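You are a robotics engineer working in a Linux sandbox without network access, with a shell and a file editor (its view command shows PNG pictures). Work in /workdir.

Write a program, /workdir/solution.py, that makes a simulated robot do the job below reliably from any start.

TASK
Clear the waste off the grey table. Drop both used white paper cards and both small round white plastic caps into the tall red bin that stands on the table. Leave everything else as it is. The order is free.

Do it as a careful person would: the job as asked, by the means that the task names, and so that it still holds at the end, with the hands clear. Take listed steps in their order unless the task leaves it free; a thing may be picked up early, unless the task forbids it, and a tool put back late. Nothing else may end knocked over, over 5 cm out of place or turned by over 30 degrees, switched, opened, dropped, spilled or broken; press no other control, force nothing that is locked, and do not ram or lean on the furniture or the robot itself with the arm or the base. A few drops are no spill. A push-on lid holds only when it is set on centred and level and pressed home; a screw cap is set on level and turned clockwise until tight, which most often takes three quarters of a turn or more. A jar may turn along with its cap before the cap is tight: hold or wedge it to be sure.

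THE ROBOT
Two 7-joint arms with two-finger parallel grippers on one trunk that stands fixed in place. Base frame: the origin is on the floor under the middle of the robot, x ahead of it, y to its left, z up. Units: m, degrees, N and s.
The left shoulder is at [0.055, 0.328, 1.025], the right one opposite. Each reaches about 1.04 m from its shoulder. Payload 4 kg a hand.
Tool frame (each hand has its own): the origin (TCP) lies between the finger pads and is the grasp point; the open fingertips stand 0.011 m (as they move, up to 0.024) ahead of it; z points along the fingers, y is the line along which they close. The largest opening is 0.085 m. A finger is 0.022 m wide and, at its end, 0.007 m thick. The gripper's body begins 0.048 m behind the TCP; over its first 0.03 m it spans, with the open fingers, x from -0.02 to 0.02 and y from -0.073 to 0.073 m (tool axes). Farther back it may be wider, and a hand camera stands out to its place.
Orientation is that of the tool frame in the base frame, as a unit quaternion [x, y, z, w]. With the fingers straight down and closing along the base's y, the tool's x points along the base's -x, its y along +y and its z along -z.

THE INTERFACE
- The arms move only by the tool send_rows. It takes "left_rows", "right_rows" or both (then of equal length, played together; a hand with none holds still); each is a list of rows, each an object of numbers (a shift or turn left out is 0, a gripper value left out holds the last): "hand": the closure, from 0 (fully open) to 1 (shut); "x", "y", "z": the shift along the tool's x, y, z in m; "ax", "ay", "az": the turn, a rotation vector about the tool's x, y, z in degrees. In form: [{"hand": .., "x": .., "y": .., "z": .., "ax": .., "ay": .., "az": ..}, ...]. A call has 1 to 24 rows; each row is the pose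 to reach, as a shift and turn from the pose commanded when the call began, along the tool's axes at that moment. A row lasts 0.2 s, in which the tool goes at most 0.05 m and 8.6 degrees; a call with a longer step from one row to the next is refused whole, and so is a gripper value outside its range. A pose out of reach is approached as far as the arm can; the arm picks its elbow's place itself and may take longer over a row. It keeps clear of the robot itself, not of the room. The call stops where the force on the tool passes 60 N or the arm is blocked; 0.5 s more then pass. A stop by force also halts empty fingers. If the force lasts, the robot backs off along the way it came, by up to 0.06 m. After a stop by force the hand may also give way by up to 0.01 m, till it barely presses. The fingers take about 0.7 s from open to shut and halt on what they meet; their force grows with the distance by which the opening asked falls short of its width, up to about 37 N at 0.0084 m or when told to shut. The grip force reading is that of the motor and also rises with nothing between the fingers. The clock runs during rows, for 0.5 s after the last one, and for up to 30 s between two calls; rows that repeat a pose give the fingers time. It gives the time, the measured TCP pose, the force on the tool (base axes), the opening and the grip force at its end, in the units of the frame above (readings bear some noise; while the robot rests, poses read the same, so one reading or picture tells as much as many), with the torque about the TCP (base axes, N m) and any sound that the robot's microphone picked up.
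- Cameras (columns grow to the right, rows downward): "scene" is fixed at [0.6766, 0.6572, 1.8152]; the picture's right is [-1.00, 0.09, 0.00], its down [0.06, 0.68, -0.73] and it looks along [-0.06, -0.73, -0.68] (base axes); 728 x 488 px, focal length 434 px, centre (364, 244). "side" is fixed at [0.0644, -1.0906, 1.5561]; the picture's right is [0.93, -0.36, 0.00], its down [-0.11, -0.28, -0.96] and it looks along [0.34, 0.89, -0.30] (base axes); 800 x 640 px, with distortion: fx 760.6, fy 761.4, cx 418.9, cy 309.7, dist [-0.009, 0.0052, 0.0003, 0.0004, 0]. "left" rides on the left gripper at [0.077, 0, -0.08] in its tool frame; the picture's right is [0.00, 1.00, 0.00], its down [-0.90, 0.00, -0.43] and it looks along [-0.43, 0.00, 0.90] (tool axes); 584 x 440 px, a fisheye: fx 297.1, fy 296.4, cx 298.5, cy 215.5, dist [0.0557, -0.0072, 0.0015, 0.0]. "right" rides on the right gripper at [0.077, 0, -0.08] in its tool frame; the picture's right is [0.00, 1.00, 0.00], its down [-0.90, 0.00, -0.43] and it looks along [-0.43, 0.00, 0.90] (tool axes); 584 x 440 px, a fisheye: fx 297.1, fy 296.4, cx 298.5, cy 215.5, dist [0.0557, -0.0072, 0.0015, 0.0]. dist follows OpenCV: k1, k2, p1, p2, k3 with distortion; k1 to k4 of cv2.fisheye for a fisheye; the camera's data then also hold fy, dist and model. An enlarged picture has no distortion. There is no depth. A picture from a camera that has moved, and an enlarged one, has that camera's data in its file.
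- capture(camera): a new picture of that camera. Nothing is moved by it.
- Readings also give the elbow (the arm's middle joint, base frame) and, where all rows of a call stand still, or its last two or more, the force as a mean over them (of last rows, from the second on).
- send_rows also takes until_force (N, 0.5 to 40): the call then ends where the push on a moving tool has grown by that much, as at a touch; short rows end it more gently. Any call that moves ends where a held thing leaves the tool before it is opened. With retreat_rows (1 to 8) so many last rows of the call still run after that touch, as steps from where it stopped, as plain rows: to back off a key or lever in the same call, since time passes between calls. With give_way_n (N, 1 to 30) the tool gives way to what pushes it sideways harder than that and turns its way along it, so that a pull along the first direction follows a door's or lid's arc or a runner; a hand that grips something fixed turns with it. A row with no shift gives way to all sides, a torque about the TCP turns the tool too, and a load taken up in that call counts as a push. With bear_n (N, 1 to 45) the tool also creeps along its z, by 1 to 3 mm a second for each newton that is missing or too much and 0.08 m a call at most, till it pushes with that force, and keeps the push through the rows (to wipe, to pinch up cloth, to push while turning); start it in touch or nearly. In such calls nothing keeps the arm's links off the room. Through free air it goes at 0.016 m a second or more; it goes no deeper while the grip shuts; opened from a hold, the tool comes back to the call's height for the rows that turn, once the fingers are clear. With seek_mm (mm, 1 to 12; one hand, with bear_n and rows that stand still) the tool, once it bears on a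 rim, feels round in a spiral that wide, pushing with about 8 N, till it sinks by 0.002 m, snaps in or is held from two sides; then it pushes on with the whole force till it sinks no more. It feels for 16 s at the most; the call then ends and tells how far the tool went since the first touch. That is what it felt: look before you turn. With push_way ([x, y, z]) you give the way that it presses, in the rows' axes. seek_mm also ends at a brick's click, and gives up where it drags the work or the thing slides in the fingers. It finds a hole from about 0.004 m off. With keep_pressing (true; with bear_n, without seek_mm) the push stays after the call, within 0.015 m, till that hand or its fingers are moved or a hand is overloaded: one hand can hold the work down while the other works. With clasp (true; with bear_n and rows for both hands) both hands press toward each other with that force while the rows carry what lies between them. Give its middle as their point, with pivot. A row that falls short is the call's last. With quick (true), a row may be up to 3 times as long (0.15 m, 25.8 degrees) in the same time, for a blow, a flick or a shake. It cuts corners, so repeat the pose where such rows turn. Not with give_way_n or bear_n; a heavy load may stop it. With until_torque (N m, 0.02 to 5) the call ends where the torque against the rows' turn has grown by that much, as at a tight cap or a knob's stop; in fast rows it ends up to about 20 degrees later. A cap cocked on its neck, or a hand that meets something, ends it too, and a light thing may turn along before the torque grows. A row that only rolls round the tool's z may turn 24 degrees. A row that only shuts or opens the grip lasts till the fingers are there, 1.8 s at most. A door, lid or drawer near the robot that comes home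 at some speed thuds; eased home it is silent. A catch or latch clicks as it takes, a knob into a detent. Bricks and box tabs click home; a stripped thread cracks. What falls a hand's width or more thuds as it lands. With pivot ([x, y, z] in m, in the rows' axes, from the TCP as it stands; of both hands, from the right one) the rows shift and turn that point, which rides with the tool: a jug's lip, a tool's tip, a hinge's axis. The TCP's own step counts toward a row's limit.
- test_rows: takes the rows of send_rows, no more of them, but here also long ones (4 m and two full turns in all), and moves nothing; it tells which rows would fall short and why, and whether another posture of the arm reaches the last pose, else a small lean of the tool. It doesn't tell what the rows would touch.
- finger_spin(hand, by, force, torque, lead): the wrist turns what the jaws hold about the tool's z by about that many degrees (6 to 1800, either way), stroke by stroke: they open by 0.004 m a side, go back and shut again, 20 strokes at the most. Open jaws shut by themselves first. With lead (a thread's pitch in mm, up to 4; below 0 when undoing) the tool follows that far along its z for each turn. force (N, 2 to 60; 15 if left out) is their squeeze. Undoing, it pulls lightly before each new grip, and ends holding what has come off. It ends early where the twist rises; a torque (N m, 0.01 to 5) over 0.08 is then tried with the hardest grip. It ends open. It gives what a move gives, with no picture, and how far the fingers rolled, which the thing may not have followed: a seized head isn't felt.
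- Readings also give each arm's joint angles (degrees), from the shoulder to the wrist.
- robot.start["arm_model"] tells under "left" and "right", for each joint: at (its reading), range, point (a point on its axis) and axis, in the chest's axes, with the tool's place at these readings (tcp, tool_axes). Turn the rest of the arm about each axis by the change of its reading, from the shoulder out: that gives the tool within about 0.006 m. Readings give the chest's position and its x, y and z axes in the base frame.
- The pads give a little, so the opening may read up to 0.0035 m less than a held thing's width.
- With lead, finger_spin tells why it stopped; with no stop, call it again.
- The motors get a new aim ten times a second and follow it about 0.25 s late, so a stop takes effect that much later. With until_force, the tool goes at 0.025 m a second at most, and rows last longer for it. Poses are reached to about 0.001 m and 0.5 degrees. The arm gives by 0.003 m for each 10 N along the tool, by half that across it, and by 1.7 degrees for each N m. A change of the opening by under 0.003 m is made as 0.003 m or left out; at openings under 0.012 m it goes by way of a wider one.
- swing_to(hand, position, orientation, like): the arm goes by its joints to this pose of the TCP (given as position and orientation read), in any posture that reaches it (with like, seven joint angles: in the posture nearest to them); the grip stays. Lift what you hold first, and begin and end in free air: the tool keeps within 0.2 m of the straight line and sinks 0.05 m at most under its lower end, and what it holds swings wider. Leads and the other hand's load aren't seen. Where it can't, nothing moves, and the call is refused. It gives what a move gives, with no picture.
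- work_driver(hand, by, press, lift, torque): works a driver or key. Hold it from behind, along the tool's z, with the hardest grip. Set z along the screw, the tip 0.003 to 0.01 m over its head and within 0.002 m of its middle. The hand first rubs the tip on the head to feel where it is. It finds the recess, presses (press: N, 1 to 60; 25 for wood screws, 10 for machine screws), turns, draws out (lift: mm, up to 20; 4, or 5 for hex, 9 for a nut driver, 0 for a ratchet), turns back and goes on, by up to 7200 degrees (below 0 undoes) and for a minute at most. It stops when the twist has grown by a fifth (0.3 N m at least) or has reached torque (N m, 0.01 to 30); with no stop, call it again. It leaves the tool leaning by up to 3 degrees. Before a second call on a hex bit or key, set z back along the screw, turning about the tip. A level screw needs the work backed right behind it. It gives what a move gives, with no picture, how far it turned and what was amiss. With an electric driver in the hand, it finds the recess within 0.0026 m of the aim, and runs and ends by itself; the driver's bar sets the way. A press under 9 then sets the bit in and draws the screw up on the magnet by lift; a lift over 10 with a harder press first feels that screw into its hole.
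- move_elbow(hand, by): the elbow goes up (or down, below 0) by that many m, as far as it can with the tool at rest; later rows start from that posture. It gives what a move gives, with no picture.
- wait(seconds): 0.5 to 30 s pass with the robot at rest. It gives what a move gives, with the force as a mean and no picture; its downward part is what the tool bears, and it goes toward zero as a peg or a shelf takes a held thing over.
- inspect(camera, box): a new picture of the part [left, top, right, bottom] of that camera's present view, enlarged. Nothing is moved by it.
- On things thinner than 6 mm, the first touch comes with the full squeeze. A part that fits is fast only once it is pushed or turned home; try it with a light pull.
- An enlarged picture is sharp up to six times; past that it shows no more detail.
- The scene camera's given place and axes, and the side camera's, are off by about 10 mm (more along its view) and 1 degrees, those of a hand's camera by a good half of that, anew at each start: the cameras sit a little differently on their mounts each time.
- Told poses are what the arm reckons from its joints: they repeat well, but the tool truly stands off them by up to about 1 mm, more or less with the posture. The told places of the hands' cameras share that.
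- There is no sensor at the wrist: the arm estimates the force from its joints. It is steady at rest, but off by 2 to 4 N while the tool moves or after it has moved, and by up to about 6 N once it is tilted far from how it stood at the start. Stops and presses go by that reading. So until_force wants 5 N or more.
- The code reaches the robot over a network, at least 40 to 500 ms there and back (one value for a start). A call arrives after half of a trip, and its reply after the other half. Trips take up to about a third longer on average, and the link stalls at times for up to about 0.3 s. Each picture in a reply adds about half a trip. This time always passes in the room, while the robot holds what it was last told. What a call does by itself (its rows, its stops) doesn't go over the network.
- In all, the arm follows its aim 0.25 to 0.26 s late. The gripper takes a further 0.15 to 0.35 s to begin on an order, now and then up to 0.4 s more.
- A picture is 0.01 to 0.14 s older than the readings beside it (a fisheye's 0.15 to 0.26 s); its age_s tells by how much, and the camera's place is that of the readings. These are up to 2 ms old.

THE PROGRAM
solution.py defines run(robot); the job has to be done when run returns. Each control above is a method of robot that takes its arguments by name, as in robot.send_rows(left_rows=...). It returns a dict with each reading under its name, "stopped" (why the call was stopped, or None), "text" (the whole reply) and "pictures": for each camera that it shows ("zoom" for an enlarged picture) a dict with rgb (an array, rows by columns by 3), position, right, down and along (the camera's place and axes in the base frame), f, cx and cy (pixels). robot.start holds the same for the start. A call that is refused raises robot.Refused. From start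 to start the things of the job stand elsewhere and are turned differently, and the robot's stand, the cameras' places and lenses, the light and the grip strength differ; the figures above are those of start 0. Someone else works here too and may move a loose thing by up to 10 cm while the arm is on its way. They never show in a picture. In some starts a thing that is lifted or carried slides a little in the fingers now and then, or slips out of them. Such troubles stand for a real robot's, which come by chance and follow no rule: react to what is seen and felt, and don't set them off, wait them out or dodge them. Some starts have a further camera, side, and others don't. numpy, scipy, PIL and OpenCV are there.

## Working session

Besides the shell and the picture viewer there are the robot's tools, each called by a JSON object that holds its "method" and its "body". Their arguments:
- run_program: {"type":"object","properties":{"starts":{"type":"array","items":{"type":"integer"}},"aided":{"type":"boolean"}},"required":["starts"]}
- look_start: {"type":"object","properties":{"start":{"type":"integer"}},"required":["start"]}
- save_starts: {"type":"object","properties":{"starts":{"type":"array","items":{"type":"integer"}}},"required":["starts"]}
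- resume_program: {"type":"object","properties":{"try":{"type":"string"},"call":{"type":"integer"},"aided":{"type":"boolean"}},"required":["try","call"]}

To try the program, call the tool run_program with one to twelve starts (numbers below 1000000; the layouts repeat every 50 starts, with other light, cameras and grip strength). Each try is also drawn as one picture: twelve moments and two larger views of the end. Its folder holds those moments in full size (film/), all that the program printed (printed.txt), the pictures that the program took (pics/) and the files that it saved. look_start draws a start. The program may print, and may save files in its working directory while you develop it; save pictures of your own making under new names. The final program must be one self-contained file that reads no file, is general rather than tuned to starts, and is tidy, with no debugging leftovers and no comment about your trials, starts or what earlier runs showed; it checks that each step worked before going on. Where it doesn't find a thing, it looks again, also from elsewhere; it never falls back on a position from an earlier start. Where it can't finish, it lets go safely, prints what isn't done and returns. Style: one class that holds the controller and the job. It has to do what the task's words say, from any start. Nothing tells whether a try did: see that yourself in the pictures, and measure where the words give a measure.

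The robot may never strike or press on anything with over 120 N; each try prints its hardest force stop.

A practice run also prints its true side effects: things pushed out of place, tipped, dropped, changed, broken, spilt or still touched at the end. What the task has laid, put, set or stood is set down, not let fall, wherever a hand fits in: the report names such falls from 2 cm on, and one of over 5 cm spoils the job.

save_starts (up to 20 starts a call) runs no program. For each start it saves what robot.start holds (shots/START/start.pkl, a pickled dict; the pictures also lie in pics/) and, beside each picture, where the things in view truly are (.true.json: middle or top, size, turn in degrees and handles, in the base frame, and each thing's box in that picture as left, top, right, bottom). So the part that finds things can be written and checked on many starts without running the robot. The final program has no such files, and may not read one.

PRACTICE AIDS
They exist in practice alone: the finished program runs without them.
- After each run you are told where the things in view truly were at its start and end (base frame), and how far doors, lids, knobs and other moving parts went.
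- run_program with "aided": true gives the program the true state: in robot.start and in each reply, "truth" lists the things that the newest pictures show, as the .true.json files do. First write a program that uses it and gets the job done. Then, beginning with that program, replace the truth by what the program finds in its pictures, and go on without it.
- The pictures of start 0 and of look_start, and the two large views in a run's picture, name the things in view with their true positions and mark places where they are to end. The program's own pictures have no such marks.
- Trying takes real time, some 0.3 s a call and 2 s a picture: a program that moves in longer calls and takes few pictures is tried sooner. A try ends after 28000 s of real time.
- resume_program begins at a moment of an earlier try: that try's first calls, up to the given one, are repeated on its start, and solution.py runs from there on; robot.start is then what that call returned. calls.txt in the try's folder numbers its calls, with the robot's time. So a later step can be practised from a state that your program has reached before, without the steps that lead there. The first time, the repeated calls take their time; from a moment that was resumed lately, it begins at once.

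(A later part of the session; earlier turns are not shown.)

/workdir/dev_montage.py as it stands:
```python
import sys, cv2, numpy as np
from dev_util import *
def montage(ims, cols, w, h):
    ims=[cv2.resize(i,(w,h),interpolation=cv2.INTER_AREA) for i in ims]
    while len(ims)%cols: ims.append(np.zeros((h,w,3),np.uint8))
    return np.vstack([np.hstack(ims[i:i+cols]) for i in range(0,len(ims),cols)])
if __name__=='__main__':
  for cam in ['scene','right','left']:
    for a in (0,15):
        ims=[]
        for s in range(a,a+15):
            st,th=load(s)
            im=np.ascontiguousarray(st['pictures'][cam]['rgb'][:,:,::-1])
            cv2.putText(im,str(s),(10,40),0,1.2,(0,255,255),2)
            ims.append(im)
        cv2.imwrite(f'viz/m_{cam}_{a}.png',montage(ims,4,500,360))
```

```bash
cd /workdir && cat parts/h_survey.py parts/i_caps.py
```

```text
    # ------------------------------------------------------------------ surveying

    def look(self, hand):
        self.call("wait", seconds=0.5)
        view = self.add_view(hand, self.call("capture", camera=hand)["pictures"][hand])
        if self.surveyed:
            self.find_waste(view)
            self.note(view)
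        return view

    def find_waste(self, view):
        """Lists the cards and caps that a view shows; while the table's height is in doubt, tries other heights."""
        cards = self.find_cards(view)
        for height in (-0.03, -0.06, 0.03):
            if self.height_doubt > 0.01 and not any(card["merit"] > 0.7 for card in cards):
                cards = self.find_cards(view, height)
        caps = self.find_caps(view)
        for cap in self.find_toppled_caps(view) if self.surveyed else []:
            if all(np.linalg.norm(cap["at"] - other["at"]) > 0.03 for other in caps):
                caps.append(cap)
        view["seen"], view["level"] = cards + caps, self.table["origin"][2]

    def note(self, view):
        """Brings the list of the waste on the table up to date with a view."""
        fresh = [seen for seen in view["seen"] if -0.01 < self.on_table(seen["at"])[0] < TABLE_DEPTH - 0.02
                 and self.past_tall_things(view["position"], seen["at"][None], -0.01)[0]]
        for thing in self.things:
            same = [s for s in fresh if s["kind"] == thing["kind"] and np.linalg.norm(s["at"] - thing["at"]) < 0.025]
            if same:
                fresh = [s for s in fresh if s is not same[0]]
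                if same[0]["pixel"] / same[0]["merit"] ** 2 < 1.3 * thing["pixel"] / thing["merit"] ** 2:
                    thing.update(same[0])
                thing["belief"] = min(thing["belief"] + same[0]["merit"], 2)
            else:
                ring = thing["at"] + (0.03 if thing["kind"] == "cap" else 0.06) * heading(np.arange(8) * np.pi / 4)
                if (self.look_at(view, "white", ring)[1] & self.past_tall_things(view["position"], ring)).all():
                    thing["belief"] -= np.clip((0.7 - np.linalg.norm(view["position"] - thing["at"])) / 0.4, 0, 1)
        things = [t for t in self.things if t["belief"] > 0] + [dict(s, belief=s["merit"]) for s in fresh]
        self.things = [t for t in things if t["belief"] >= 0.7
                       or not any(o["belief"] > t["belief"] and self.waste_distance(o, t["at"]) < 0.015 for o in things)]

    def waste(self):
        """The cards and caps that have been seen well enough to count on."""
        return [thing for thing in self.things if thing["belief"] >= 0.7]

    def missing(self):
        """The kinds of waste of which a piece is neither in the bin nor known on the table."""
        return [kind for kind, count in self.binned.items()
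                if count + sum(thing["kind"] == kind for thing in self.waste()) < PIECES]

    def past_tall_things(self, eyes, points, margin=0.005):
        """Which sight lines from the eyes to the points pass the bottle and the jug by."""
        line = eyes - points
        clear = np.ones(line.shape[:-1], bool)
        for centre, heights, radii in self.tall_things:
            for height in np.linspace(0.1, 0.9, 5) * heights[-1]:
                passing = points + line * (centre[2] + height - points[..., 2:]) / line[..., 2:]
                clear &= np.linalg.norm((passing - centre)[..., :2], axis=-1) > np.interp(height, heights, radii) + margin
        return clear

    def camera_on_tool(self, hand):
        """A hand's camera as a picture's data in the tool's frame."""
        view = next(v for v in self.views if v["camera"] == hand)
        position, axes = view["tool"]
        return dict(view, position=(view["position"] - position) @ axes,
                    **{k: view[k] @ axes for k in ("right", "down", "along")})

    def sight(self, hand, positions, frames, points):
        """How well a hand's camera, with the fingers shut, sees the points from each tool pose: 0 to 1."""
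        camera, fingers = self.camera_on_tool(hand), np.array(HAND_BALLS + finger_balls(0.0))
        local = (points - positions[:, None]) @ frames
        eyes = (positions + frames @ camera["position"])[:, None]
        directions = unit(local - camera["position"])
        seen = project(camera, local)[1] & (directions @ camera["along"] > np.cos(0.9)) & self.past_bin(eyes, points)
        seen &= unblocked(directions, fingers[:, :3] - camera["position"], fingers[:, 3] + 0.006)
        seen &= self.past_tall_things(eyes, points)
        line = eyes - points
        span = np.linalg.norm(line, axis=-1)
        return seen * np.clip((0.85 - span ** 2 / np.maximum(line[..., 2], 0.01)) / 0.35, 0, 1)

    def viewpoints(self, hand, count=2500):
        """Postures from which the hand's camera looks down on the table, with their tool poses."""
        right, left = self.table["ends"]
        draw = self.random.uniform
        eyes = self.from_table(draw((-0.12, right + 0.1, 0.3), (0.45, left - 0.05, 0.5), (count, 3)))
        lean, way = draw(0, 0.75, (count, 1)), heading(draw(-np.pi, np.pi, count))
        frames = tool_frame(way * np.sin(lean) - UP * np.cos(lean), heading(draw(-np.pi, np.pi, count)))
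        positions = eyes - frames @ self.camera_on_tool(hand)["position"]
        q, index = self.postures(hand, positions, frames, 8)
        order = np.argsort(joint_distance(q, self.joints(hand)))
        order = order[self.limit_room(hand, q[order]) > 0.15]
        order = order[np.unique(index[order], return_index=True)[1]]
        order = order[(self.clearances(hand, q[order], 0.0) > TRAVEL_GAPS + [0, 0, 0.02, 0.02]).all(1)][:500]
        return q[order], positions[index[order]], frames[index[order]]

    def next_view(self, hand, points, weights, earlier, least_gain):
        """Goes where the camera adds most to the earlier views of the points, and looks; None if nowhere does."""
        q, positions, frames = self.viewpoints(hand)
        if not len(q):
            return None
        gain = self.sight(hand, positions, frames, points) * weights
        for view in (v for v in earlier if v["tool"] is not None):
            had = self.sight(view["camera"], view["tool"][0][None], view["tool"][1][None], points)
            had *= self.look_at(view, "white", points)[1]
            alike = 0.5 + 0.5 * frames[:, :, 0] @ view["tool"][1][:, 0]
            gain *= 1 - had * (0.45 + 0.35 * alike[:, None])
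        gain = gain.sum(1) / weights.sum()
        worth = gain / (1 + 0.2 * joint_distance(q, self.joints(hand)))
        for i in np.argsort(-worth)[:6]:
            if gain[i] > least_gain and self.travel(hand, q[i]):
                return self.look(hand)
        return None

    def update_room(self):
        """Refits the cameras' mounts, the table and the bin to all the views so far, and lists the waste anew."""
        close = [v for v in self.views if v["tool"] is not None]
        for view in close:
            if abs(view.get("level", 0.0) - self.table["origin"][2]) > 0.006:
                self.find_waste(view)
        cards = [seen for view in close for seen in view["seen"] if seen["kind"] == "card" and seen["merit"] > 0.7
                 and (seen["pixel"] < 0.0022 or self.height_doubt < 0.01)]
        if cards:
            self.calibrate(cards)
        height = self.table["origin"][2] if cards or self.felt else None
        fit, _ = self.fit_bin(self.views, [[*self.bin["foot"], self.bin["yaw"]]], height)
        self.bin = {"foot": np.array([*fit[:2], height or fit[2]]), "yaw": fit[3]}
        self.fit_table(self.views, self.bin["foot"][2])
        self.refine_edge(close)
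        self.things = []
        for view in close:
            for seen in view["seen"]:
                if seen["kind"] == "card":
                    self.place_card(seen)
                else:
                    pixel, height = seen["middle"]
                    seen["at"] = on_level(view, pixel, self.bin["foot"][2] + height) - height * UP
            self.note(view)

    def first_look(self):
        """Finds the bin and the table from afar; if need be, the hands are raised and tipped to look again."""
        for camera, picture in self.robot.start["pictures"].items():
            self.add_view(camera, picture)
        self.bin_view = next(view for view in self.views if view["camera"] == "scene")
        for _ in range(3):
            fit, share = self.find_bin(self.views)
            if share > 0.5:
                self.bin = {"foot": fit[:3], "yaw": fit[3]}
                self.fit_table(self.views, fit[2])
                self.update_room()
                return True
            for hand in self.arms:
                position, axes = self.pose(hand)
                self.glide(hand, position + [-0.03, 0, 0.06], turn_about(1, -0.3) @ axes, until_force=10)
            for camera in self.robot.start["pictures"]:
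                self.add_view(camera, self.call("capture", camera=camera)["pictures"][camera])
        return False

    def bin_moved(self):
        """Checks in the scene camera that the bin's outline is where it was, and follows the bin if it isn't."""
        self.add_view("scene", self.call("capture", camera="scene")["pictures"]["scene"])
        before, now = self.bin_view, self.views.pop()
        if now["outline"] is None or before["outline"] is None:
            self.bin_view = before if now["outline"] is None else now
            return False
        lines = before["position"] + np.linspace(0.3, 2.5, 220)[:, None, None] * rays(before, before["outline"])
        marks = lines[self.bin_distance(lines).argmin(0), np.arange(lines.shape[1])] - self.bin["foot"]

        def match(x, y, turn):
            places = self.bin["foot"] + np.column_stack([x, y, 0 * x])[:, None] + marks @ turn_about(2, -turn)
            pixels, inside = project(now, places)
            seen = inside & (sample(now["free"], pixels) > 0)
            off = cKDTree(now["outline"]).query(pixels, distance_upper_bound=7)[0]
            return (seen * np.clip((6 - off) / 3, 0, 1)).sum(1) / np.maximum(seen.sum(1), 0.6 * len(marks))

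        still = match(*np.zeros((3, 1)))[0]
        if still > 0.75:
            self.bin_view = max(before, now, key=lambda view: len(view["outline"]))
            return False
        x, y, turn = product(*[np.linspace(-0.12, 0.12, 33)] * 2, np.radians(np.arange(-42, 43, 6)))
        matches = match(x, y, turn) - 0.15 * np.abs(turn)
        best = matches.argmax()
        if matches[best] < max(0.55, still + 0.2):
            return False
        self.bin = {"foot": self.bin["foot"] + [x[best], y[best], 0], "yaw": self.bin["yaw"] + turn[best]}
        for view in self.views:
            view["outline"] = None
        self.views.append(now)
        self.bin_view = now
        return True

    def open_places(self, around, near, far):
        """Places on the table, with weights that fall off with their distance from a point."""
        points = self.table_grid(0.03).reshape(-1, 3)
        points = points[self.bin_distance(points + 0.01 * UP) > 0.01]
        return points, np.clip((far - np.linalg.norm((points - around)[:, :2], axis=1)) / (far - near), 0.02, 1)

    def survey(self, hand):
        """Looks the table over, most closely round the bin and the waste, and maps what stands on it."""
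        self.set_opening(hand, 0.0)
        for count in range(14):
            points, weights = self.open_places(self.bin["foot"] - 0.1 * self.table["axes"][:, 0], 0.35, 0.65)
            for thing in self.things:
                weights *= 1 + 2 * (np.linalg.norm(points - thing["at"], axis=1) < 0.07)
            points, weights = np.vstack([points, points[::3] + 0.16 * UP]), np.append(weights, weights[::3])
            if not self.next_view(hand, points, weights, self.views, 0.004):
                break
            self.bin_moved()
            self.update_room()
            if count >= 5 and not self.missing() and self.map_obstacles():
                break
        self.map_obstacles()
        self.surveyed = True

    def search(self, hand, around, least, most):
        """Looks at the table afresh, first round a place and then ever farther off, while a piece is missing."""
        self.set_opening(hand, 0.0)
        first = len(self.views)
        for count in range(most):
            if count >= least and not self.missing():
                break
            self.avoid()
            points, weights = self.open_places(around, 0.12 + 0.05 * count, 0.25 + 0.1 * count)
            for thing in self.things:
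                if 0.2 < thing["belief"] < 0.7:
                    weights *= 1 + 8 * (np.linalg.norm(points - thing["at"], axis=1) < 0.05)
            if not self.next_view(hand, points, weights, self.views[first:], 0.002):
                break
        self.map_obstacles()

    def feel_table(self, hand):
        """Touches a bare spot of the table with the shut fingers, to learn its height."""
        spots = self.table_grid(0.04)[2:8].reshape(-1, 3)
        spots = spots[self.thing_distance(spots + 0.02 * UP) > 0.06]
        for thing in self.things:
            spots = spots[self.waste_distance(thing, spots) > 0.04]
        spots = spots[np.argsort(np.linalg.norm(spots - self.bin["foot"], axis=1))[:20]]
        index, turn = product(np.arange(len(spots)), np.radians(np.arange(0, 360, 60)))
        path = spots[index][:, None] + UP * (finger_reach(0.0) + np.array([[0.08], [0.0]]))
        frames = np.repeat(tool_frame(-UP, heading(turn))[:, None], 2, 1)
        chosen = self.approach(hand, self.rank(hand, path, frames, 0.0, [0.02, -0.005, 0.03, 0.02], 0.0 * turn))
        if chosen is None:
            return
        hover, spot = path[chosen]
        slack = 0.008 + min(3 * self.height_doubt, 0.05)
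        self.glide(hand, spot + slack * UP)
        stopped = self.glide(hand, spot - slack * UP, speed=0.01, until_force=5)
        height = self.pose(hand)[0][2] - finger_reach(0.0)
        self.glide(hand, hover)
        if stopped and abs(height - self.table["origin"][2]) < slack - 0.002:
            self.table["origin"][2], self.height_doubt, self.felt = height, 0.0005, True
            self.update_room()
            self.map_obstacles()

    def rest(self, hand):
        """Draws an arm back beside the robot, out of the other one's way."""
        side = np.sign(self.arms[hand]["points"][0, 1])
        x, y, z, turn = product((0.05, 0.15), (0.55, 0.65), (1.15, 1.25), np.radians([0, 90, 180, 270]))
        positions, frames = np.column_stack([x, side * y, z]), tool_frame(-UP, heading(turn))
        ways = self.rank(hand, positions[:, None], frames[:, None], self.reading[hand + "_opening"],
                         TRAVEL_GAPS, np.zeros(len(x)))
        return any(self.travel(hand, q) for _, _, q in ways[:4])

    # ------------------------------------------------------------------ taking a cap

    def seen_again(self, hand, thing, reach):
        """Looks, and corrects a piece's place; False if it isn't seen within reach of where it was."""
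        place = thing["at"]
        view = self.look(hand)
        near = [s for s in view["seen"] if s["kind"] == thing["kind"] and np.linalg.norm(s["at"] - place) < reach]
        if near:
            thing.update(min(near, key=lambda s: np.linalg.norm(s["at"] - place)))
            self.things = [t for t in self.things if t is not thing and np.linalg.norm(t["at"] - thing["at"]) > 0.025]
            self.things.append(thing)
        return bool(near)

    def forget(self, thing):
        self.things = [t for t in self.things if t is not thing]

    def cap_ways(self, hand, cap, opening, gap, shift=None):
        """Ranked ways, with paths and axes, to put the fingers round a cap, or into its hollow and on by a shift."""
        slants, count = (0.16, 3000) if shift is None else (1.1, 30000)
        way, lean, slant, rise = self.random.uniform((0, -0.55, -slants, 0), (2 * np.pi, 1, slants, 1), (count, 4)).T
        frames = turn_about(2, way) @ turn_about(0, slant) @ turn_about(1, -lean) @ tool_frame(-UP, (1, 0, 0))
        x, y, z = np.moveaxis(frames, -1, 0)
        tips = cap["at"] + UP * (0.011 * np.abs(x[:, 2:]) + (opening / 2 + 0.007) * np.abs(y[:, 2:]))
        tips += 0.004 * UP + 0.009 * z * [1, 1, 0] if shift is None else 0.011 * UP + 0.004 * z * [1, 1, 0]
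        there, back = tips - z * finger_reach(min(opening, 2 * CAP_RIM)), unit(rise[:, None] * UP - z)
        path = [there + 0.085 * back, there + 0.04 * back, there]
        path = np.stack(path if shift is None else path + [there + shift, there + shift + 0.06 * back], 1)
        steep = unit(path[:, 0] + 0.077 * x - 0.08 * z - cap["at"])[:, 2]
        cost = 0.8 * np.abs(lean) + 3 * np.abs(slant) + 4 * np.maximum(0.75 - steep, 0) + 15 * np.maximum(0.6 + z[:, 2], 0)
        cost += 0.8 * np.linalg.norm(cap["axis"][:2]) * (1 - np.abs(y @ cap["axis"]))
        cost += self.random.uniform(0, 0.4 * cap.get("tries", 0), count)
        ways = self.rank(hand, path, np.repeat(frames[:, None], path.shape[1], 1), opening, [0.008, 0, gap, 0.015], cost)
        return ways, path, frames

    def cap_plans(self, hand, cap):
        """Plans for a cap, the best first: grips across it, then shifts out of a tight spot to an open one."""
        for opening, gap in CAP_GRIPS:
            yield opening, gap, *self.cap_ways(hand, cap, opening, gap)
        way, length = product(np.radians(np.arange(0, 360, 30)), (0.05, 0.09))
        shifts = heading(way) * length[:, None]
        places = cap["at"] + np.linspace(0.25, 1, 4)[:, None, None] * shifts
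        room = np.minimum(self.thing_distance(places + 0.01 * UP), self.on_table(places)[..., 0] - 0.02)
        worth = np.minimum(room[-1], 0.1) - 0.3 * np.linalg.norm(places[-1] - self.arms[hand]["points"][1], axis=1)
        free = np.flatnonzero((room > CAP_RADIUS + 0.008).all(0) & (cap["axis"][2] > 0.5))
        for shift in shifts[free[np.argsort(-worth[free])][:6]]:
            if self.cap_ways(hand, dict(cap, at=cap["at"] + shift), *CAP_GRIPS[0])[0]:
                yield 0.0, 0.004, *self.cap_ways(hand, cap, 0.0, 0.001, shift)

    def cap_there(self, hand, cap, reach):
        """Looks at a cap again; True if it is seen within reach of its place, or the fingers hide much of it."""
        rim = cap["at"] + CAP_HEIGHT * UP + CAP_RADIUS * heading(np.arange(12) * np.pi / 6)
        return self.seen_again(hand, cap, reach) or self.look_at(self.views[-1], "white", rim)[1].mean() < 0.8

    def reach_cap(self, hand, cap, opening, gap, ways, path, frames):
        """Brings the fingers down to a cap, looking on the way; gives the path as corrected, or None."""
        chosen, planned = self.approach(hand, ways), cap["at"]
        if chosen is None or not self.cap_there(hand, cap, 0.02) or np.linalg.norm(cap["at"] - planned) > gap:
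            return None
        path, frame = path[chosen] - planned, frames[chosen]
        if not self.glide(hand, cap["at"] + path[1], frame) and self.cap_there(hand, cap, 0.008):
            self.glide(hand, cap["at"] + path[2], frame, speed=0.025, until_force=8)
            if np.linalg.norm(self.pose(hand)[0] - cap["at"] - path[2]) < (0.004 if opening else 0.014):
                return cap["at"] + path
        self.glide(hand, planned + path[0], frame)
        return None

    def take_cap(self, hand, cap):
        """Picks a cap up, if need be from a better spot; False if that failed, None if this hand has no way to it."""
        for _ in range(3):
            self.avoid(but=cap)
            plan = next((plan for plan in self.cap_plans(hand, cap) if plan[2]), None)
            self.avoid()
            if plan is None:
                return None
            opening = plan[0]
            self.set_opening(hand, opening)
            path = self.reach_cap(hand, cap, *plan)
            if path is None:
                return False
            if opening:
                if self.set_opening(hand, 0.0) > 0.012:
                    self.lift(hand, cap, [(0, 0, 0.016, 0.028)], path[0], opening, path[:1])
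                    return True
                self.set_opening(hand, opening)
                self.glide(hand, path[0])
                return False
            start = self.pose(hand)[0]
            self.glide(hand, start + path[3] - path[2], speed=0.025, until_force=10)
            cap["at"] = cap["at"] + (self.pose(hand)[0] - start) * [1, 1, 0]
            self.glide(hand, self.pose(hand)[0] + path[4] - path[3])
            if not self.seen_again(hand, cap, 0.03):
                break
        return False

    def lift(self, hand, thing, balls, position, opening, retreat):
        """Lifts a gripped piece, for which these balls stand from now on, and notes how to put it back."""
        grasp, frame = self.pose(hand)
        self.forget(thing)
        self.loads[hand] = balls
        if self.glide(hand, position, frame):
            self.glide(hand, position, frame)
        self.way_back = self.joints(hand), grasp, frame, opening, retreat
```

```bash
cd /workdir && cat parts/j_cards.py parts/k_carry.py parts/l_job.py; cat dev_wrap.py dev_run.py
```

```text
    # ------------------------------------------------------------------ taking a card

    def pinch_poses(self, centre, yaw):
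        """Level pinches on the part of a card that juts over the table's edge: paths, axes and areas gripped."""
        angle, aside, side = product(np.radians(np.arange(-66, 67, 12)), np.arange(-0.05, 0.051, 0.01), (1, -1))
        z = heading(angle + self.table_yaw())
        across = np.cross(UP, z)
        inward, along = self.table["axes"].T[:2]
        tips = self.from_table([0, self.on_table(centre)[1], CARD_THICKNESS + 0.001]) + aside[:, None] * along
        tips -= (EDGE_GAP + 0.011 * np.abs(np.sin(angle)))[:, None] * inward
        back, wide = product(np.arange(0.001, 0.028, 0.002), np.arange(-0.01, 0.011, 0.002))
        pad = tips[:, None] - back[:, None] * z[:, None] + wide[:, None] * across[:, None]
        area = 0.002 ** 2 * (self.waste_distance({"kind": "card", "at": centre, "yaw": yaw}, pad) < -0.002).sum(1)
        best = area.reshape(-1, 11, 2)
        best = (np.arange(11)[:, None] == (best - 1e-4 * np.abs(aside).reshape(best.shape)).argmax(1)[:, None]).ravel()
        keep = best & (area > 0.00012)
        grasp, z = tips[keep] - finger_reach(0.0) * z[keep], z[keep]
        outside = grasp - 0.05 * unit(z + inward)
        path = np.stack([outside + 0.06 * UP, outside] + [grasp + rise * UP for rise in (0, 0.07, 0.16, 0.25)], 1)
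        return path, tool_frame(z, across[keep] * side[keep, None]), area[keep]

    def pinch_ways(self, hand, centre, yaw):
        """Ranked ways to pinch a card; those count most from which the arm can rise straight up."""
        path, frames, area = self.pinch_poses(centre, yaw)
        cost = 4 * (1 - np.minimum(area / 0.0005, 1)) ** 2 - 0.3 * frames[:, :, 2] @ self.table["axes"][:, 0]
        ways = []
        for poses, extra in ((6, 0.0), (4, 2.0)):
            if len(path) and len(ways) < 4:
                ways += self.rank(hand, path[:, :poses], np.repeat(frames[:, None], poses, 1), PINCH_OPENING,
                                  [0.008, 0.002, 0.012, 0.015], cost + extra, 24)
        return ways, path, frames, area

    def card_room(self, card, centres, yaws):
        """The least gap round a card that is moved through these places (path, step) on the table."""
        x, y = product(np.linspace(-1, 1, 9) * CARD_HALF[0], np.linspace(-1, 1, 5) * CARD_HALF[1])
        points = centres[..., None, :] + np.column_stack([x, y, 0 * x]) @ np.swapaxes(turn_about(2, yaws), -1, -2)
        gap = self.thing_distance(points + 0.008 * UP)
        for thing in self.waste():
            if thing is not card:
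                gap = np.minimum(gap, self.waste_distance(thing, points))
        return gap.min(-1)

    def drag_goals(self, hand, card):
        """Places at the table's edge where a card can be drawn to and pinched: (cost, centre, turn), best first."""
        u, v, _ = self.on_table(card["at"])
        slant = wrap(card["yaw"] - self.table_yaw(), np.pi)
        aside, turn = product(np.arange(-0.3, 0.301, 0.03), np.radians(np.arange(-60, 61, 15)))
        jut = np.abs(np.column_stack([np.cos(slant + turn), np.sin(slant + turn)])) @ CARD_HALF
        goals = self.from_table(np.column_stack([np.clip(jut - 0.044, 0.016, 0.03), v + aside, 0 * jut + CARD_THICKNESS]))
        shares = np.linspace(0, 1, 13)
        room = self.card_room(card, card["at"] + shares[:, None] * (goals - card["at"])[:, None],
                              card["yaw"] + shares * turn[:, None])
        free = (room >= np.minimum(room[:, :1] - 0.002 + 0.02 * shares, 0.012)).all(1)
        cost = (6 * np.abs(aside) + 0.9 * np.abs(turn) + 120 * np.maximum(0.062 - jut, 0)
                + 30 * np.maximum(0.03 - room[:, -1], 0))
        found = []
        for i in np.flatnonzero(free)[np.argsort(cost[free])]:
            if len(found) >= 3 and cost[i] > found[2][0] - 0.3 or len(found) >= 8:
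                break
            ways = self.pinch_ways(hand, goals[i], card["yaw"] + turn[i])[0]
            if len(ways) >= 4:
                found = sorted(found + [(cost[i] + ways[3][0], goals[i], turn[i])], key=lambda goal: goal[0])
        return found

    def drag_ways(self, hand, card, goal, turn, opening, gap):
        """Ranked ways to draw a card along, both fingertips pressing on its long axis."""
        lean, side, shift = product(np.radians([0, 12, -12, 24, -24, 36, -36]), (1, -1), (-0.012, 0.0, 0.012))
        shares = np.linspace(0, 1, 5)
        long = heading(card["yaw"] + shares * turn)
        across = np.cross(UP, long)
        lean, side, shift = lean[:, None, None], side[:, None, None], shift[:, None, None]
        z = across * np.sin(lean) - UP * np.cos(lean)
        frames = tool_frame(z, side * across)
        touch = card["at"] + shares[:, None] * (goal - card["at"]) + shift * long
        path = touch - z * finger_reach(opening) + 0.011 * np.abs(np.sin(lean)) * UP + 0.011 * np.sign(lean) * across
        outer = self.on_table(touch[:, -1])[:, 0] - abs(long[-1] @ self.table["axes"][:, 0]) * opening / 2
        cost = (1.5 * np.abs(lean) + 0.4 * (lean * side < 0) + 8 * np.abs(shift)).ravel() + 40 * np.maximum(-outer, 0)
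        path = np.concatenate([path[:, :1] + 0.06 * UP, path, path[:, -1:] + 0.06 * UP], 1)
        frames = np.concatenate([frames[:, :1], frames, frames[:, -1:]], 1)
        cost += self.random.uniform(0, 0.1 + 0.3 * card.get("tries", 0), len(cost))
        return self.rank(hand, path, frames, opening, [0.008, -0.005, gap, 0.015], cost, 24), path, frames

    def card_in_place(self, hand, card):
        """Whether the border of a card under the fingers shows where it is thought to be."""
        self.call("wait", seconds=0.5)
        self.add_view(hand, self.call("capture", camera=hand)["pictures"][hand])
        view, (border, normals) = self.views.pop(), card_border(14, 8)
        inner, outer = (card["at"] + (border + s * normals) @ turn_about(2, card["yaw"]).T for s in (-0.004, 0.004))
        (paper, inner_clear), (ground, outer_clear) = (self.look_at(view, "white", points) for points in (inner, outer))
        clear = inner_clear & outer_clear & (self.on_table(outer)[:, 0] > 0.003)
        return clear.sum() < 5 or np.mean((paper - ground)[clear] > 0.06) > 0.6

    def drag_card(self, hand, card):
        """Draws a card part way over the table's edge; False if that failed, None if there is no way to."""
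        self.avoid(but=card)
        goals, plans = self.drag_goals(hand, card), []
        for opening, gap in ((0.075, 0.012), (0.075, 0.006), (0.04, 0.008)):
            for cost, goal, turn in [] if plans else goals:
                ways, path, frames = self.drag_ways(hand, card, goal, turn, opening, gap)
                if ways:
                    plans.append((cost + ways[0][0], opening, gap, goal, turn, ways, path, frames))
        self.avoid()
        if not plans:
            return None
        _, opening, gap, goal, turn, ways, path, frames = min(plans, key=lambda plan: plan[0])
        self.set_opening(hand, 0.0)
        chosen = self.approach(hand, ways)
        if chosen is None:
            return False
        planned, yaw = card["at"], card["yaw"]
        if (not self.seen_again(hand, card, 0.02) or np.linalg.norm(card["at"] - planned) > gap
                or abs(wrap(card["yaw"] - yaw, np.pi)) > 0.1):
            return False
        path, frames = path[chosen], frames[chosen]
        start = path[1] + card["at"] - planned
        self.set_opening(hand, opening)
        pressed = (not self.glide(hand, start + 0.008 * UP, frames[1])
                   and self.glide(hand, start - 0.008 * UP, speed=0.01, until_force=5)
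                   and abs(self.pose(hand)[0][2] - start[2]) < 0.005 and self.card_in_place(hand, card))
        if pressed:
            end = np.append(path[-2, :2], self.pose(hand)[0][2])
            self.glide(hand, end, frames[-2], speed=0.04, pause=4, bear_n=9, push_way=(-UP @ frames[1]).tolist())
            card.update(at=goal, yaw=yaw + turn)
        above = self.pose(hand)[0] + 0.06 * UP
        if self.glide(hand, above):
            self.glide(hand, above)
        self.set_opening(hand, 0.0)
        return bool(pressed) and self.seen_again(hand, card, 0.04)

    def take_card(self, hand, card):
        """Picks a card up, by way of the table's edge; False if that failed, None if this hand has no way to it."""
        for drags in range(3):
            self.avoid(but=card)
            ways, path, frames, area = self.pinch_ways(hand, card["at"], card["yaw"])
            self.avoid()
            if ways and area[ways[0][1]] > (0.0003, 0.00018, 0.00012)[drags]:
                break
            dragged = self.drag_card(hand, card) if drags < 2 else False
            if not dragged:
                return dragged
        self.set_opening(hand, PINCH_OPENING)
        chosen = self.approach(hand, ways)
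        if chosen is None:
            return False
        (hover, outside, grasp, lifted), frame = path[chosen, :4], frames[chosen]
        if not self.glide(hand, outside, frame) and not self.glide(hand, grasp, frame, speed=0.025, until_force=10):
            if self.set_opening(hand, 0.0) < 0.007 and self.holding(hand):
                x, y = product((-0.042, 0, 0.042), (-0.019, 0.019))
                centres = (card["at"] + np.column_stack([x, y, 0 * x]) @ turn_about(2, card["yaw"]).T - grasp) @ frame
                self.lift(hand, card, [(*centre, 0.029) for centre in centres], lifted, PINCH_OPENING, [outside, hover])
                return True
            self.set_opening(hand, PINCH_OPENING)
        self.glide(hand, outside, frame)
        self.glide(hand, hover, frame)
        return False

    # ------------------------------------------------------------------ carrying to the bin

    def load_place(self, hand, q):
        """Where the middle of the load is, for rows of joint angles."""
        axes, origins = self.chain(hand, q)
        return origins[:, 7] + axes[:, 7] @ np.mean(self.loads[hand], 0)[:3]

    def fall_risk(self, places):
        """How bad a slip would be at these places: a load should stay above bare table or the bin."""
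        below = places - self.on_table(places)[..., 2:] * UP
        risk = 3 * np.clip((0.1 - self.on_table(places)[..., 0]) / 0.1, 0, 2) ** 2
        for centre, _, radii in self.tall_things:
            risk += 2 * np.clip((max(radii) + 0.06 - np.linalg.norm(below - centre, axis=-1)) / 0.04, 0, 1)
        if self.low_things is not None:
            risk += np.clip(1 - self.low_things.query(below, distance_upper_bound=0.06)[0] / 0.06, 0, 1)
        return risk

    def drop_ways(self, hand):
        """Ranked ways to lower the load into the bin's mouth, the fingers closing about level, with their paths."""
        toward = self.bin["foot"] - self.arms[hand]["points"][1]
        toward = np.arctan2(toward[1], toward[0])
        way, pitch, roll, short, rise = product(
            toward + np.radians([-40, -20, 0, 20, 40]), np.radians([5, 15, 27, 40]),
            np.radians([-35, 0, 35, 145, 180, 215]), (0.0, 0.035, 0.06), (0.0, 0.035, 0.07))
        z = heading(way) * np.cos(pitch)[:, None] - UP * np.sin(pitch)[:, None]
        frames = tool_frame(z, UP) @ turn_about(2, roll)
        load = self.bin["foot"] + UP * (BIN_HEIGHT + rise[:, None]) - short[:, None] * heading(toward)
        low = load - frames @ np.mean(self.loads[hand], 0)[:3]
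        path = np.stack([low + (np.ptp(self.loads[hand], 0)[:3].max() / 2 + 0.075 - rise[:, None]) * UP, low], 1)
        cost = 0.15 * (1 - np.cos(roll)) + 0.3 * np.abs(np.sin(roll)) + 8 * short + 8 * rise - 0.5 * pitch
        need = [0.04, 0.04, 0.022, 0.025]
        return self.rank(hand, path, np.repeat(frames[:, None], 2, 1), 0.06, need, cost), path, frames

    def carry_route(self, hand, ways, care, count=2000):
        """Waypoints that take the load up beside the bin and over to the start of one of the ways, and that way."""
        start, draw = self.joints(hand), self.random.uniform
        costs, goals = np.array([way[0] for way in ways]), np.array([way[2] for way in ways])
        order = np.argsort(costs + 0.6 * joint_distance(goals, start))
        pick = order[(draw(0, 1, count) ** 3 * len(order)).astype(int)]
        begin, end = self.load_place(hand, start), self.load_place(hand, goals[pick])
        low = begin + draw((-0.2, -0.2, 0.0), (0.2, 0.2, 0.25), (count, 3)) @ self.table["axes"].T
        high = low + draw(-0.08, 0.08, (count, 3))
        high[:, 2] = end[:, 2] + draw(0, 0.15, count)
        t = np.array([0.12, 0.33, 0.55, 0.76])[:, None, None]
        places = (1 - t) ** 3 * begin + 3 * t * (1 - t) * ((1 - t) * low + t * high) + t ** 3 * end
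        q = start + t ** draw(0.5, 2.2, (count, 1)) * (goals[pick] - start)
        q = (q + np.sin(np.pi * t) * self.random.normal(size=(count, 7)) * draw(0, 0.5, (count, 1))).reshape(-1, 7)
        for _ in range(3):
            offset = self.chain(hand, q)[1][:, 7] - self.load_place(hand, q)
            q = self.converge(hand, q, places.reshape(-1, 3) + offset, rounds=2)[0]
        paths = np.stack([np.tile(start, (count, 1)), *q.reshape(-1, count, 7), goals[pick]], 1)
        dense = np.stack([(paths[:, :-1] + paths[:, 1:]) / 2, paths[:, 1:]], 2)
        load = self.load_place(hand, dense.reshape(-1, 7)).reshape(count, -1, 3)
        total = (costs[pick] + 0.6 * joint_distance(paths[:, :-1], paths[:, 1:]).sum(1)
                 + 2 * np.linalg.norm(np.diff(load, axis=1), axis=2).sum(1) + 2 * self.fall_risk(load).mean(1))
        good = (self.limit_room(hand, paths[:, 1:]) > 0.07).all(1) & (paths[:, 1:, 3] > 0.2).all(1)
        order = np.flatnonzero(good)[np.argsort(total[good])]
        best = self.first_clear(hand, paths[order], start[None], care)
        return (None, None) if best is None else (list(paths[order[best], 1:]), ways[pick[order[best]]][1])

    def holding(self, hand):
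        return self.reading[hand + "_opening"] > 0.001

    def carry(self, hand):
        """Carries the load into the bin's mouth; False if it is lost on the way or there is no way."""
        self.avoid()
        for care in (1.0, 1.0, 0.6, 0.6, 0.6):
            ways, path, frames = self.drop_ways(hand)
            if not ways or not self.holding(hand):
                break
            waypoints, chosen = self.carry_route(hand, ways, care)
            if waypoints is None:
                chosen = self.approach(hand, ways) if care < 1 else None
            elif not all(self.swing(hand, q) and self.holding(hand) and not self.bin_moved() for q in waypoints):
                chosen = None
            if chosen is not None and self.holding(hand):
                hover, low = path[chosen]
                self.glide(hand, low, frames[chosen], until_force=12)
                if np.linalg.norm(self.pose(hand)[0] - low) < 0.03 and not self.bin_moved():
                    return True
                self.glide(hand, hover, frames[chosen])
        return False

    def bin_load(self, hand):
        """Drops the load into the bin; False if it slipped out before it was above the mouth, or is still held."""
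        if self.carry(hand):
            for opening in (0.06, 0.06, 0.085):
                if self.holding(hand):
                    self.set_opening(hand, opening)
                    self.call("wait", seconds=0.7)
                    self.set_opening(hand, 0.0)
            self.glide(hand, self.pose(hand)[0] + 0.06 * UP)
        offset = (self.load_place(hand, self.joints(hand))[0] - self.bin["foot"]) @ turn_about(2, self.bin["yaw"])
        return not self.holding(hand) and np.abs(offset[:2]).max() < BIN_HALF_TOP - 0.05

    def put_back(self, hand):
        """Sets a load that has no way to the bin down where it was taken; False if there is no way back either."""
        posture, grasp, frame, opening, retreat = self.way_back
        if not any(self.travel(hand, posture) for _ in range(3)):
            return False
        self.glide(hand, grasp, frame, speed=0.025, until_force=8)
        self.set_opening(hand, opening)
        for position in retreat:
            self.glide(hand, position, frame)
        return True

    # ------------------------------------------------------------------ the job

    def use(self, hand):
        """Goes on with this hand, the other one drawn back."""
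        if hand != self.hand:
            self.rest(self.hand)
        self.hand = hand

    def next_piece(self):
        """The hand and the piece to go on with, or None: caps before cards, near before far, the right hand first."""
        options = [(hand, thing) for thing in self.waste() for hand in self.arms
                   if thing.get("tries", 0) < MOST_TRIES and hand not in thing.get("barred", ())]
        return min(options, default=None, key=lambda option: (
            option[0] != "right", option[1].get("tries", 0), option[1]["kind"] != "cap", self.on_table(option[1]["at"])[0]))

    def bin_piece(self, hand, thing):
        """Has one go at a piece; gives the place round which to look for it if that fails."""
        place = thing["at"]
        self.use(hand)
        self.bin_moved()
        taken = (self.take_cap if thing["kind"] == "cap" else self.take_card)(hand, thing)
        if taken is None:
            thing["barred"] = (*thing.get("barred", ()), hand)
        elif not taken:
            thing.update(tries=thing.get("tries", 0) + 1, belief=min(thing["belief"], 0.4))
        elif self.bin_load(hand):
            self.binned[thing["kind"]] += 1
            self.loads[hand] = []
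            for other in self.things:
                other["barred"] = ()
        elif not self.holding(hand):
            place, self.loads[hand] = self.load_place(hand, self.joints(hand))[0], []
        elif self.put_back(hand):
            self.loads[hand] = []
            self.things.append(dict(thing, barred=(*thing.get("barred", ()), hand)))
        return place

    def clear_table(self):
        """Bins piece after piece, looks for any that goes missing, and ends with a look over the table."""
        place, sought, checked = self.bin["foot"], False, False
        for _ in range(MOST_ROUNDS):
            if self.missing() and not sought:
                self.search(self.hand, place, 1, 8)
                sought = bool(self.missing())
            option = self.next_piece()
            if option:
                place, checked = self.bin_piece(*option), False
                if self.loads[self.hand]:
                    return
            elif checked:
                return
            else:
                for hand in ("right", "left") if self.missing() else (self.hand,):
                    if hand == self.hand or self.missing():
                        self.use(hand)
                        self.search(hand, self.bin["foot"] - 0.15 * self.table["axes"][:, 0], 3, 10)
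                sought, checked = False if self.next_piece() else True, True

    def do_job(self):
        if not self.first_look():
            print("Not done: the red bin was not found, so nothing was touched.")
            return
        self.rest("left")
        self.survey("right")
        self.feel_table("right")
        self.clear_table()
        if self.loads[self.hand]:
            print("Not done: a piece is still in the hand; no safe way was found to the bin or back to the table.")
            return
        self.rest(self.hand)
        for kind, count in self.binned.items():
            left = sum(thing["kind"] == kind for thing in self.waste())
            if left:
                print(f"Not done: {left} {kind}(s) still on the table could not be taken.")
            if count + left < PIECES:
                print(f"Not done: {PIECES - count - left} {kind}(s) could not be found on the table.")
        print(f"Dropped into the bin: {self.binned['card']} cards and {self.binned['cap']} caps.")

# ---- development wrapper: logs calls, keeps pictures
import pickle as _pk, time as _time
_LINES=[]
def _say(line,loud=False):
    _LINES.append(line)
    if loud: _print(line[:200])
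_print=print
def print(*a):
    line=' '.join(map(str,a))
    _LINES.append(line)
    if line[:3] in('Not','Dro'): _print(line)
class _Log:
    def __init__(s,robot):
        s.r=robot; s.start=robot.start; s.Refused=robot.Refused; s.calls=[]
    def __getattr__(s,name):
        def f(**kw):
            try: rep=getattr(s.r,name)(**kw)
            except s.Refused as e:
                _say('  [%d %s] REFUSED %s'%(len(s.calls)+1,name,str(e)[:100]),True); s.calls.append((name,kw,'refused:'+str(e))); raise
            s.calls.append((name,kw,rep))
            h=kw.get('hand') or ('left' if 'left_rows' in kw else 'right')
            if h+'_position' in rep:
                stop=rep.get('stopped') or ''; op=rep[h+'_opening']
                loud=bool(rep.get('heard')) and not 0.05<op<0.065 or bool(stop) and 'as much as was asked' not in stop and not('left the tool' in stop and op>0.035 and rep[h+'_position'][2]<0.93)
                _say('  [%d %s] t=%.0f p=%s F=%s op=%.4f %s %s'%(len(s.calls),name,rep['time'],np.round(rep[h+'_position'],3).tolist(),rep[h+'_contact_force'],op,rep.get('heard') or '',stop[:90]),loud)
            return rep
        return f
    def save(s): _pk.dump((s.start,s.calls),open('calls.pkl','wb')); open('trace.txt','w').write('\n'.join(_LINES)+'\n')
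def _trace(cls,names):
    for n in names:
        def wrapit(f,n=n):
            def g(self,*a,**k):
                t=_time.process_time(); r=f(self,*a,**k)
                d=[np.round(x['at'][:2],3).tolist() for x in a if isinstance(x,dict) and 'at' in x]
                extra=''; things=[(x['kind'],x['at'][:2].round(3).tolist(),round(float(x['belief']),1)) for x in self.things]
                if n=='search': extra=str(things)
                if n in('survey','feel_table'):
                    extra='z=%.4f yaw=%.2f u0=%.4f bin=%s %.1f tall=%s mount=%s\n     things=%s'%(self.table['origin'][2],np.degrees(self.table_yaw()),self.table['origin']@self.table['axes'][:,0],self.bin['foot'][:2].round(3),np.degrees(self.bin['yaw']),[c[0][:2].round(3).tolist() for c in self.tall_things],self.mounts['right'].round(4),things)
                _say('%s call=%d t=%.0f cpu=%.1f %s -> %s %s'%(n,len(self.robot.calls),self.reading['time'],_time.process_time()-t,d or '',r,extra),n=='search' or n in('take_cap','take_card','bin_load') and not r)
                return r
            return g
        setattr(cls,n,wrapit(getattr(cls,n)))
_trace(TableClearer,[n for n in 'survey feel_table take_cap take_card drag_card seen_again bin_load search rest'.split() if hasattr(TableClearer,n)])
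def run(robot):
    robot=_Log(robot)
    try: TableClearer(robot).do_job()
    finally: robot.save()
```

```bash
cd /workdir && sed -n '/\[140 /,/\[185 /p' runs/016_start15/trace.txt | cut -c1-220; cat dev_all.py
```

```text
  [140 send_rows] t=284 p=[0.699, -0.052, 1.351] F=[-3.0, -1.8, -0.5] op=0.0600 thud 
  [141 wait] t=286 p=[0.699, -0.052, 1.351] F=[-3.0, -1.7, -0.5] op=0.0600  
  [142 send_rows] t=288 p=[0.699, -0.052, 1.351] F=[-3.1, -1.7, -0.6] op=0.0000  
  [143 send_rows] t=290 p=[0.699, -0.052, 1.41] F=[-2.5, -1.0, -1.4] op=0.0000  
bin_load call=143 t=290 cpu=1.9  -> True 
  [145 send_rows] t=293 p=[0.699, -0.052, 1.411] F=[-2.2, -0.8, -1.4] op=0.0000  
  [146 swing_to] REFUSED it found no way there; nothing moved
  [147 swing_to] REFUSED it found no way there; nothing moved
  [148 swing_to] REFUSED it found no way there; nothing moved
  [149 swing_to] t=298 p=[0.696, -0.388, 1.576] F=[-1.8, -0.3, -3.2] op=0.0000  
  [150 swing_to] t=301 p=[0.578, -0.48, 1.671] F=[-2.9, -2.0, -2.5] op=0.0000  
  [151 swing_to] t=303 p=[0.516, -0.139, 1.761] F=[-2.4, -2.2, -0.9] op=0.0000  
  [152 swing_to] t=306 p=[0.536, 0.154, 1.556] F=[-4.1, -1.7, 0.2] op=0.0000  
  [153 swing_to] t=309 p=[0.577, 0.22, 1.204] F=[-2.2, 0.0, 0.3] op=0.0000  
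  [154 swing_to] t=312 p=[0.538, 0.093, 0.916] F=[-0.2, -0.6, -0.3] op=0.0000  
  [155 wait] t=313 p=[0.538, 0.093, 0.915] F=[-0.6, -0.2, 0.3] op=0.0000  
seen_again call=156 t=313 cpu=0.3 [[0.538, 0.082]] -> True 
  [157 send_rows] t=316 p=[0.538, 0.093, 0.915] F=[-0.7, -0.1, 0.4] op=0.0749  
  [158 send_rows] t=318 p=[0.536, 0.095, 0.864] F=[-0.2, -0.1, 0.6] op=0.0749  
  [159 send_rows] t=320 p=[0.538, 0.094, 0.856] F=[-2.8, -1.0, 1.9] op=0.0749  stopped in row 8 (right hand): the force on the tool changed by as much as was asked; the 
  [160 wait] t=322 p=[0.538, 0.094, 0.856] F=[-2.6, -1.0, 1.6] op=0.0749  
  [162 send_rows] t=326 p=[0.469, 0.091, 0.855] F=[3.3, -2.8, 11.0] op=0.0765  
  [163 send_rows] t=327 p=[0.466, 0.091, 0.887] F=[-0.4, -1.5, -1.5] op=0.0749  stopped in row 3 (right hand): the held thing left the tool; the commanded pose is now the
  [164 send_rows] t=328 p=[0.469, 0.09, 0.916] F=[0.0, -1.1, -1.3] op=0.0749  
  [165 send_rows] t=330 p=[0.469, 0.09, 0.916] F=[0.0, -1.1, -1.3] op=0.0000  
  [166 wait] t=332 p=[0.469, 0.09, 0.916] F=[0.0, -1.1, -1.3] op=0.0000  
seen_again call=167 t=332 cpu=0.2 [[0.475, 0.08]] -> True 
drag_card call=167 t=332 cpu=2.6 [[0.475, 0.08]] -> True 
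  [168 send_rows] t=334 p=[0.469, 0.09, 0.916] F=[0.1, -1.1, -1.3] op=0.0347  
  [169 swing_to] t=338 p=[0.496, -0.29, 1.305] F=[-1.6, 0.4, 0.4] op=0.0347  
  [170 swing_to] REFUSED it found no way there; nothing moved
  [171 swing_to] REFUSED it found no way there; nothing moved
  [172 swing_to] t=342 p=[0.54, -0.162, 1.26] F=[-2.6, -1.1, 0.2] op=0.0347  
  [173 swing_to] t=346 p=[0.454, 0.077, 1.066] F=[-1.5, 0.4, 1.6] op=0.0347  
  [174 swing_to] t=350 p=[0.501, 0.058, 0.927] F=[-2.7, -1.7, -1.0] op=0.0347  
  [175 swing_to] REFUSED it found no way there; nothing moved
take_card call=175 t=350 cpu=4.2 [[0.475, 0.08]] -> False 
  [176 send_rows] t=353 p=[0.501, 0.059, 0.926] F=[-2.4, -1.6, -0.7] op=0.0000  
  [177 swing_to] t=357 p=[0.451, 0.105, 1.139] F=[0.1, -0.7, -0.2] op=0.0000  
  [178 wait] t=359 p=[0.451, 0.105, 1.139] F=[0.1, -0.7, -0.2] op=0.0000  
search call=179 t=359 cpu=2.4  -> None [('cap', [0.662, 0.303], 0.3), ('card', [0.475, 0.08], 1.4)]
  [181 send_rows] t=363 p=[0.451, 0.105, 1.139] F=[0.0, -0.6, -0.2] op=0.0347  
  [182 swing_to] t=368 p=[0.367, 0.095, 0.901] F=[-4.0, -1.0, 0.0] op=0.0347  
  [183 send_rows] t=370 p=[0.368, 0.094, 0.84] F=[-4.7, -1.5, 1.6] op=0.0347  
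  [184 send_rows] t=373 p=[0.417, 0.103, 0.842] F=[-4.6, -1.9, -1.7] op=0.0347  
  [185 send_rows] t=375 p=[0.417, 0.103, 0.842] F=[-4.3, -1.6, 0.4] op=0.0024  
from dev_montage import *
import types,time,glob
np.set_printoptions(precision=4,suppress=True,linewidth=170)
exec(''.join(open(f).read() for f in sorted(glob.glob('/workdir/parts/*.py'))))
def begin(s,cams=None):
    st,th=load(s);T=TableClearer(types.SimpleNamespace(start=st))
    for c,p in st['pictures'].items():
        if cams is None or c in cams: T.add_view(c,p)
    return T,th
def get(th,n): return [t for t in th if t['name']==n]
def true_table(th):
    b=get(th,'bottle cap')
    if not b: return np.radians(-45),0.5,-0.80
    yaw=np.radians(b[0]['yaw']+90);bc=np.array(b[0]['centre'])@turn_about(2,yaw)
    return yaw,bc[0]-0.32,bc[1]-0.50
def replay(folder,upto=None):
    """controller with all views of a recorded run"""
    st,calls=pickle.load(open(folder+'/calls.pkl','rb'))
    T=TableClearer(types.SimpleNamespace(start=st))
    th={}
    for t in st.get('truth',[]): th[(t['name'],tuple(t['centre']))]=t
    T.first_look()
    for n,kw,r in calls[:upto]:
        if isinstance(r,str): continue
        T.reading.update(r)
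        if n=='capture':
            T.add_view(kw['camera'],r['pictures'][kw['camera']])
            for t in r.get('truth',[]): th[(t['name'],tuple(t['centre']))]=t
    return T,list(th.values())
def shot(v,gain=True):
    im=v['rgb'][:,:,::-1].astype(float)
    if gain: im=im*min(2.0,120/np.median(im))
    return np.ascontiguousarray(np.clip(im,0,255).astype(np.uint8))
def cached(folder):
    """replayed controller with refitted room, kept on disk"""
    import os
    f=folder+'/T.pkl'
    if not os.path.exists(f):
        T,th=replay(folder); T.update_room(); T.update_room()
        d=dict(T.__dict__); d['robot']=types.SimpleNamespace(start=T.robot.start); pickle.dump((d,th),open(f,'wb'))
    d,th=pickle.load(open(f,'rb')); T=TableClearer(d['robot']); T.__dict__.update(d)
    return T,th
def world(s):
    """controller with a true world"""
    st,th=load(s);T=TableClearer(types.SimpleNamespace(start=st)); yaw,e,r=true_table(th); A=turn_about(2,yaw)
    T.table={'axes':A,'origin':A@np.array([e,0,0.84]),'ends':np.array([r,r+1.2])}
    bn=get(th,'scrap bin')[0];T.bin={'foot':np.array(bn['centre'][:2]+[0.84]),'yaw':np.radians(bn['yaw'])}
    bottle=T.from_table([0.32,r+0.5,0]); way=heading(yaw+np.radians(20)); jug=T.from_table([0.15,r+0.37,0])-0.012*way
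    T.tall_things=[(bottle,*BOTTLE_SHAPE),(jug,*JUG_SHAPE)]
    ways=heading(yaw+np.radians([10,15,20,25,30]))
    pts=[jug+o*ways+z*UP for o,z in [(JUG_HANDLE+0.003,z) for z in np.arange(0.035,0.13,0.015)]+[(0.075,0.127),(-0.07,0.142)]]
    for t in get(th,'rubber stamp')+get(th,'ink pad'):
        x,y,z=product(*[np.linspace(-.5,.5,7)*k for k in t['size']]); pts.append(np.array(t['centre'])+np.column_stack([x,y,z])@turn_about(2,np.radians(t['yaw'])).T)
    T.fixed_points=np.vstack(pts); T.surveyed=True
    T.things=[{'kind':k,'axis':UP,'at':np.array(t['centre'][:2]+[0.84+(k=='card')*.0015]),'yaw':np.radians(t['yaw']),'belief':2} for t in th for k in('cap','card') if t['name'] in('blanking '+k,'route '+k)]
    T.avoid()
    T.reading['left_joint angles']=REST
    return T,th
REST=[-135.3,-16.7,-45.2,95.5,-11.8,96.1,-90.1]
class Stop(Exception): pass
class Tape:
    """plays a recorded run's replies back, whatever is asked"""
    class Refused(Exception): pass
    def __init__(s,folder,upto):
        s.start,s.calls=pickle.load(open(folder+'/calls.pkl','rb')); s.i=0; s.upto=upto
    def __getattr__(s,name):
        def f(**kw):
            if s.i>=min(s.upto,len(s.calls)): raise Stop()
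            n,k,r=s.calls[s.i]; s.i+=1
            if n!=name: raise Stop('diverged at %d: %s vs %s'%(s.i,n,name))
            if isinstance(r,str): raise Tape.Refused(r)
            return r
        return f
def rerun(folder,upto):
    """the run's own controller as it was just before call upto+1, moved into the present class"""
    ns={}; src=open(folder+'/solution.py').read().split('# ---- development wrapper')[0]; exec(src,ns)
    O=ns['TableClearer'](Tape(folder,upto))
    try: O.do_job()
    except Stop as e:
        if e.args: print(e)
    T=TableClearer(types.SimpleNamespace(start=O.robot.start)); T.__dict__.update({k:v for k,v in O.__dict__.items() if k!='robot'})
    return T
def plot(T,extra=()):
    """top view of the obstacle map"""
    im=np.full((700,1400,3),255,np.uint8); px=lambda p:[(int(700-1000*(q[1]-np.mean(T.table['ends']))),int(650-1000*q[0])) for q in T.on_table(np.reshape(p,(-1,3)))]
    a,b=px(T.from_table([[0,T.table['ends'][0],0],[0.6,T.table['ends'][1],0]])); cv2.rectangle(im,a,b,(0,0,0))
    for p,z in zip(px(T.fixed_points),T.fixed_points[:,2]): cv2.circle(im,p,2,(int(np.clip(255-3000*(z-0.84),0,255)),0,int(np.clip(3000*(z-0.84),0,255))),-1)
    for c,h,r in T.tall_things: cv2.circle(im,px(c)[0],int(1000*max(r)),(0,150,0),2)
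    for h in (0.15,0.122): cv2.polylines(im,[np.array(px(T.bin['foot']+np.array([[h,h,0],[h,-h,0],[-h,-h,0],[-h,h,0]])@turn_about(2,T.bin['yaw']).T))],True,(0,0,255),2)
    for t in T.things:
        if t['kind']=='cap': cv2.circle(im,px(t['at'])[0],22,(200,100,0),2)
        else: cv2.polylines(im,[np.array(px(t['at']+np.array([[1,1,0],[1,-1,0],[-1,-1,0],[-1,1,0]])*[*CARD_HALF,0]@turn_about(2,t['yaw']).T))],True,(200,100,0),2)
    cv2.imwrite('viz/a.png',cv2.resize(im,None,fx=0.75,fy=0.75,interpolation=cv2.INTER_AREA))
def surveyed(folder):
    d=pickle.load(open(folder+'/S.pkl','rb')); T=TableClearer(d['robot']); T.__dict__.update(d); return T
```

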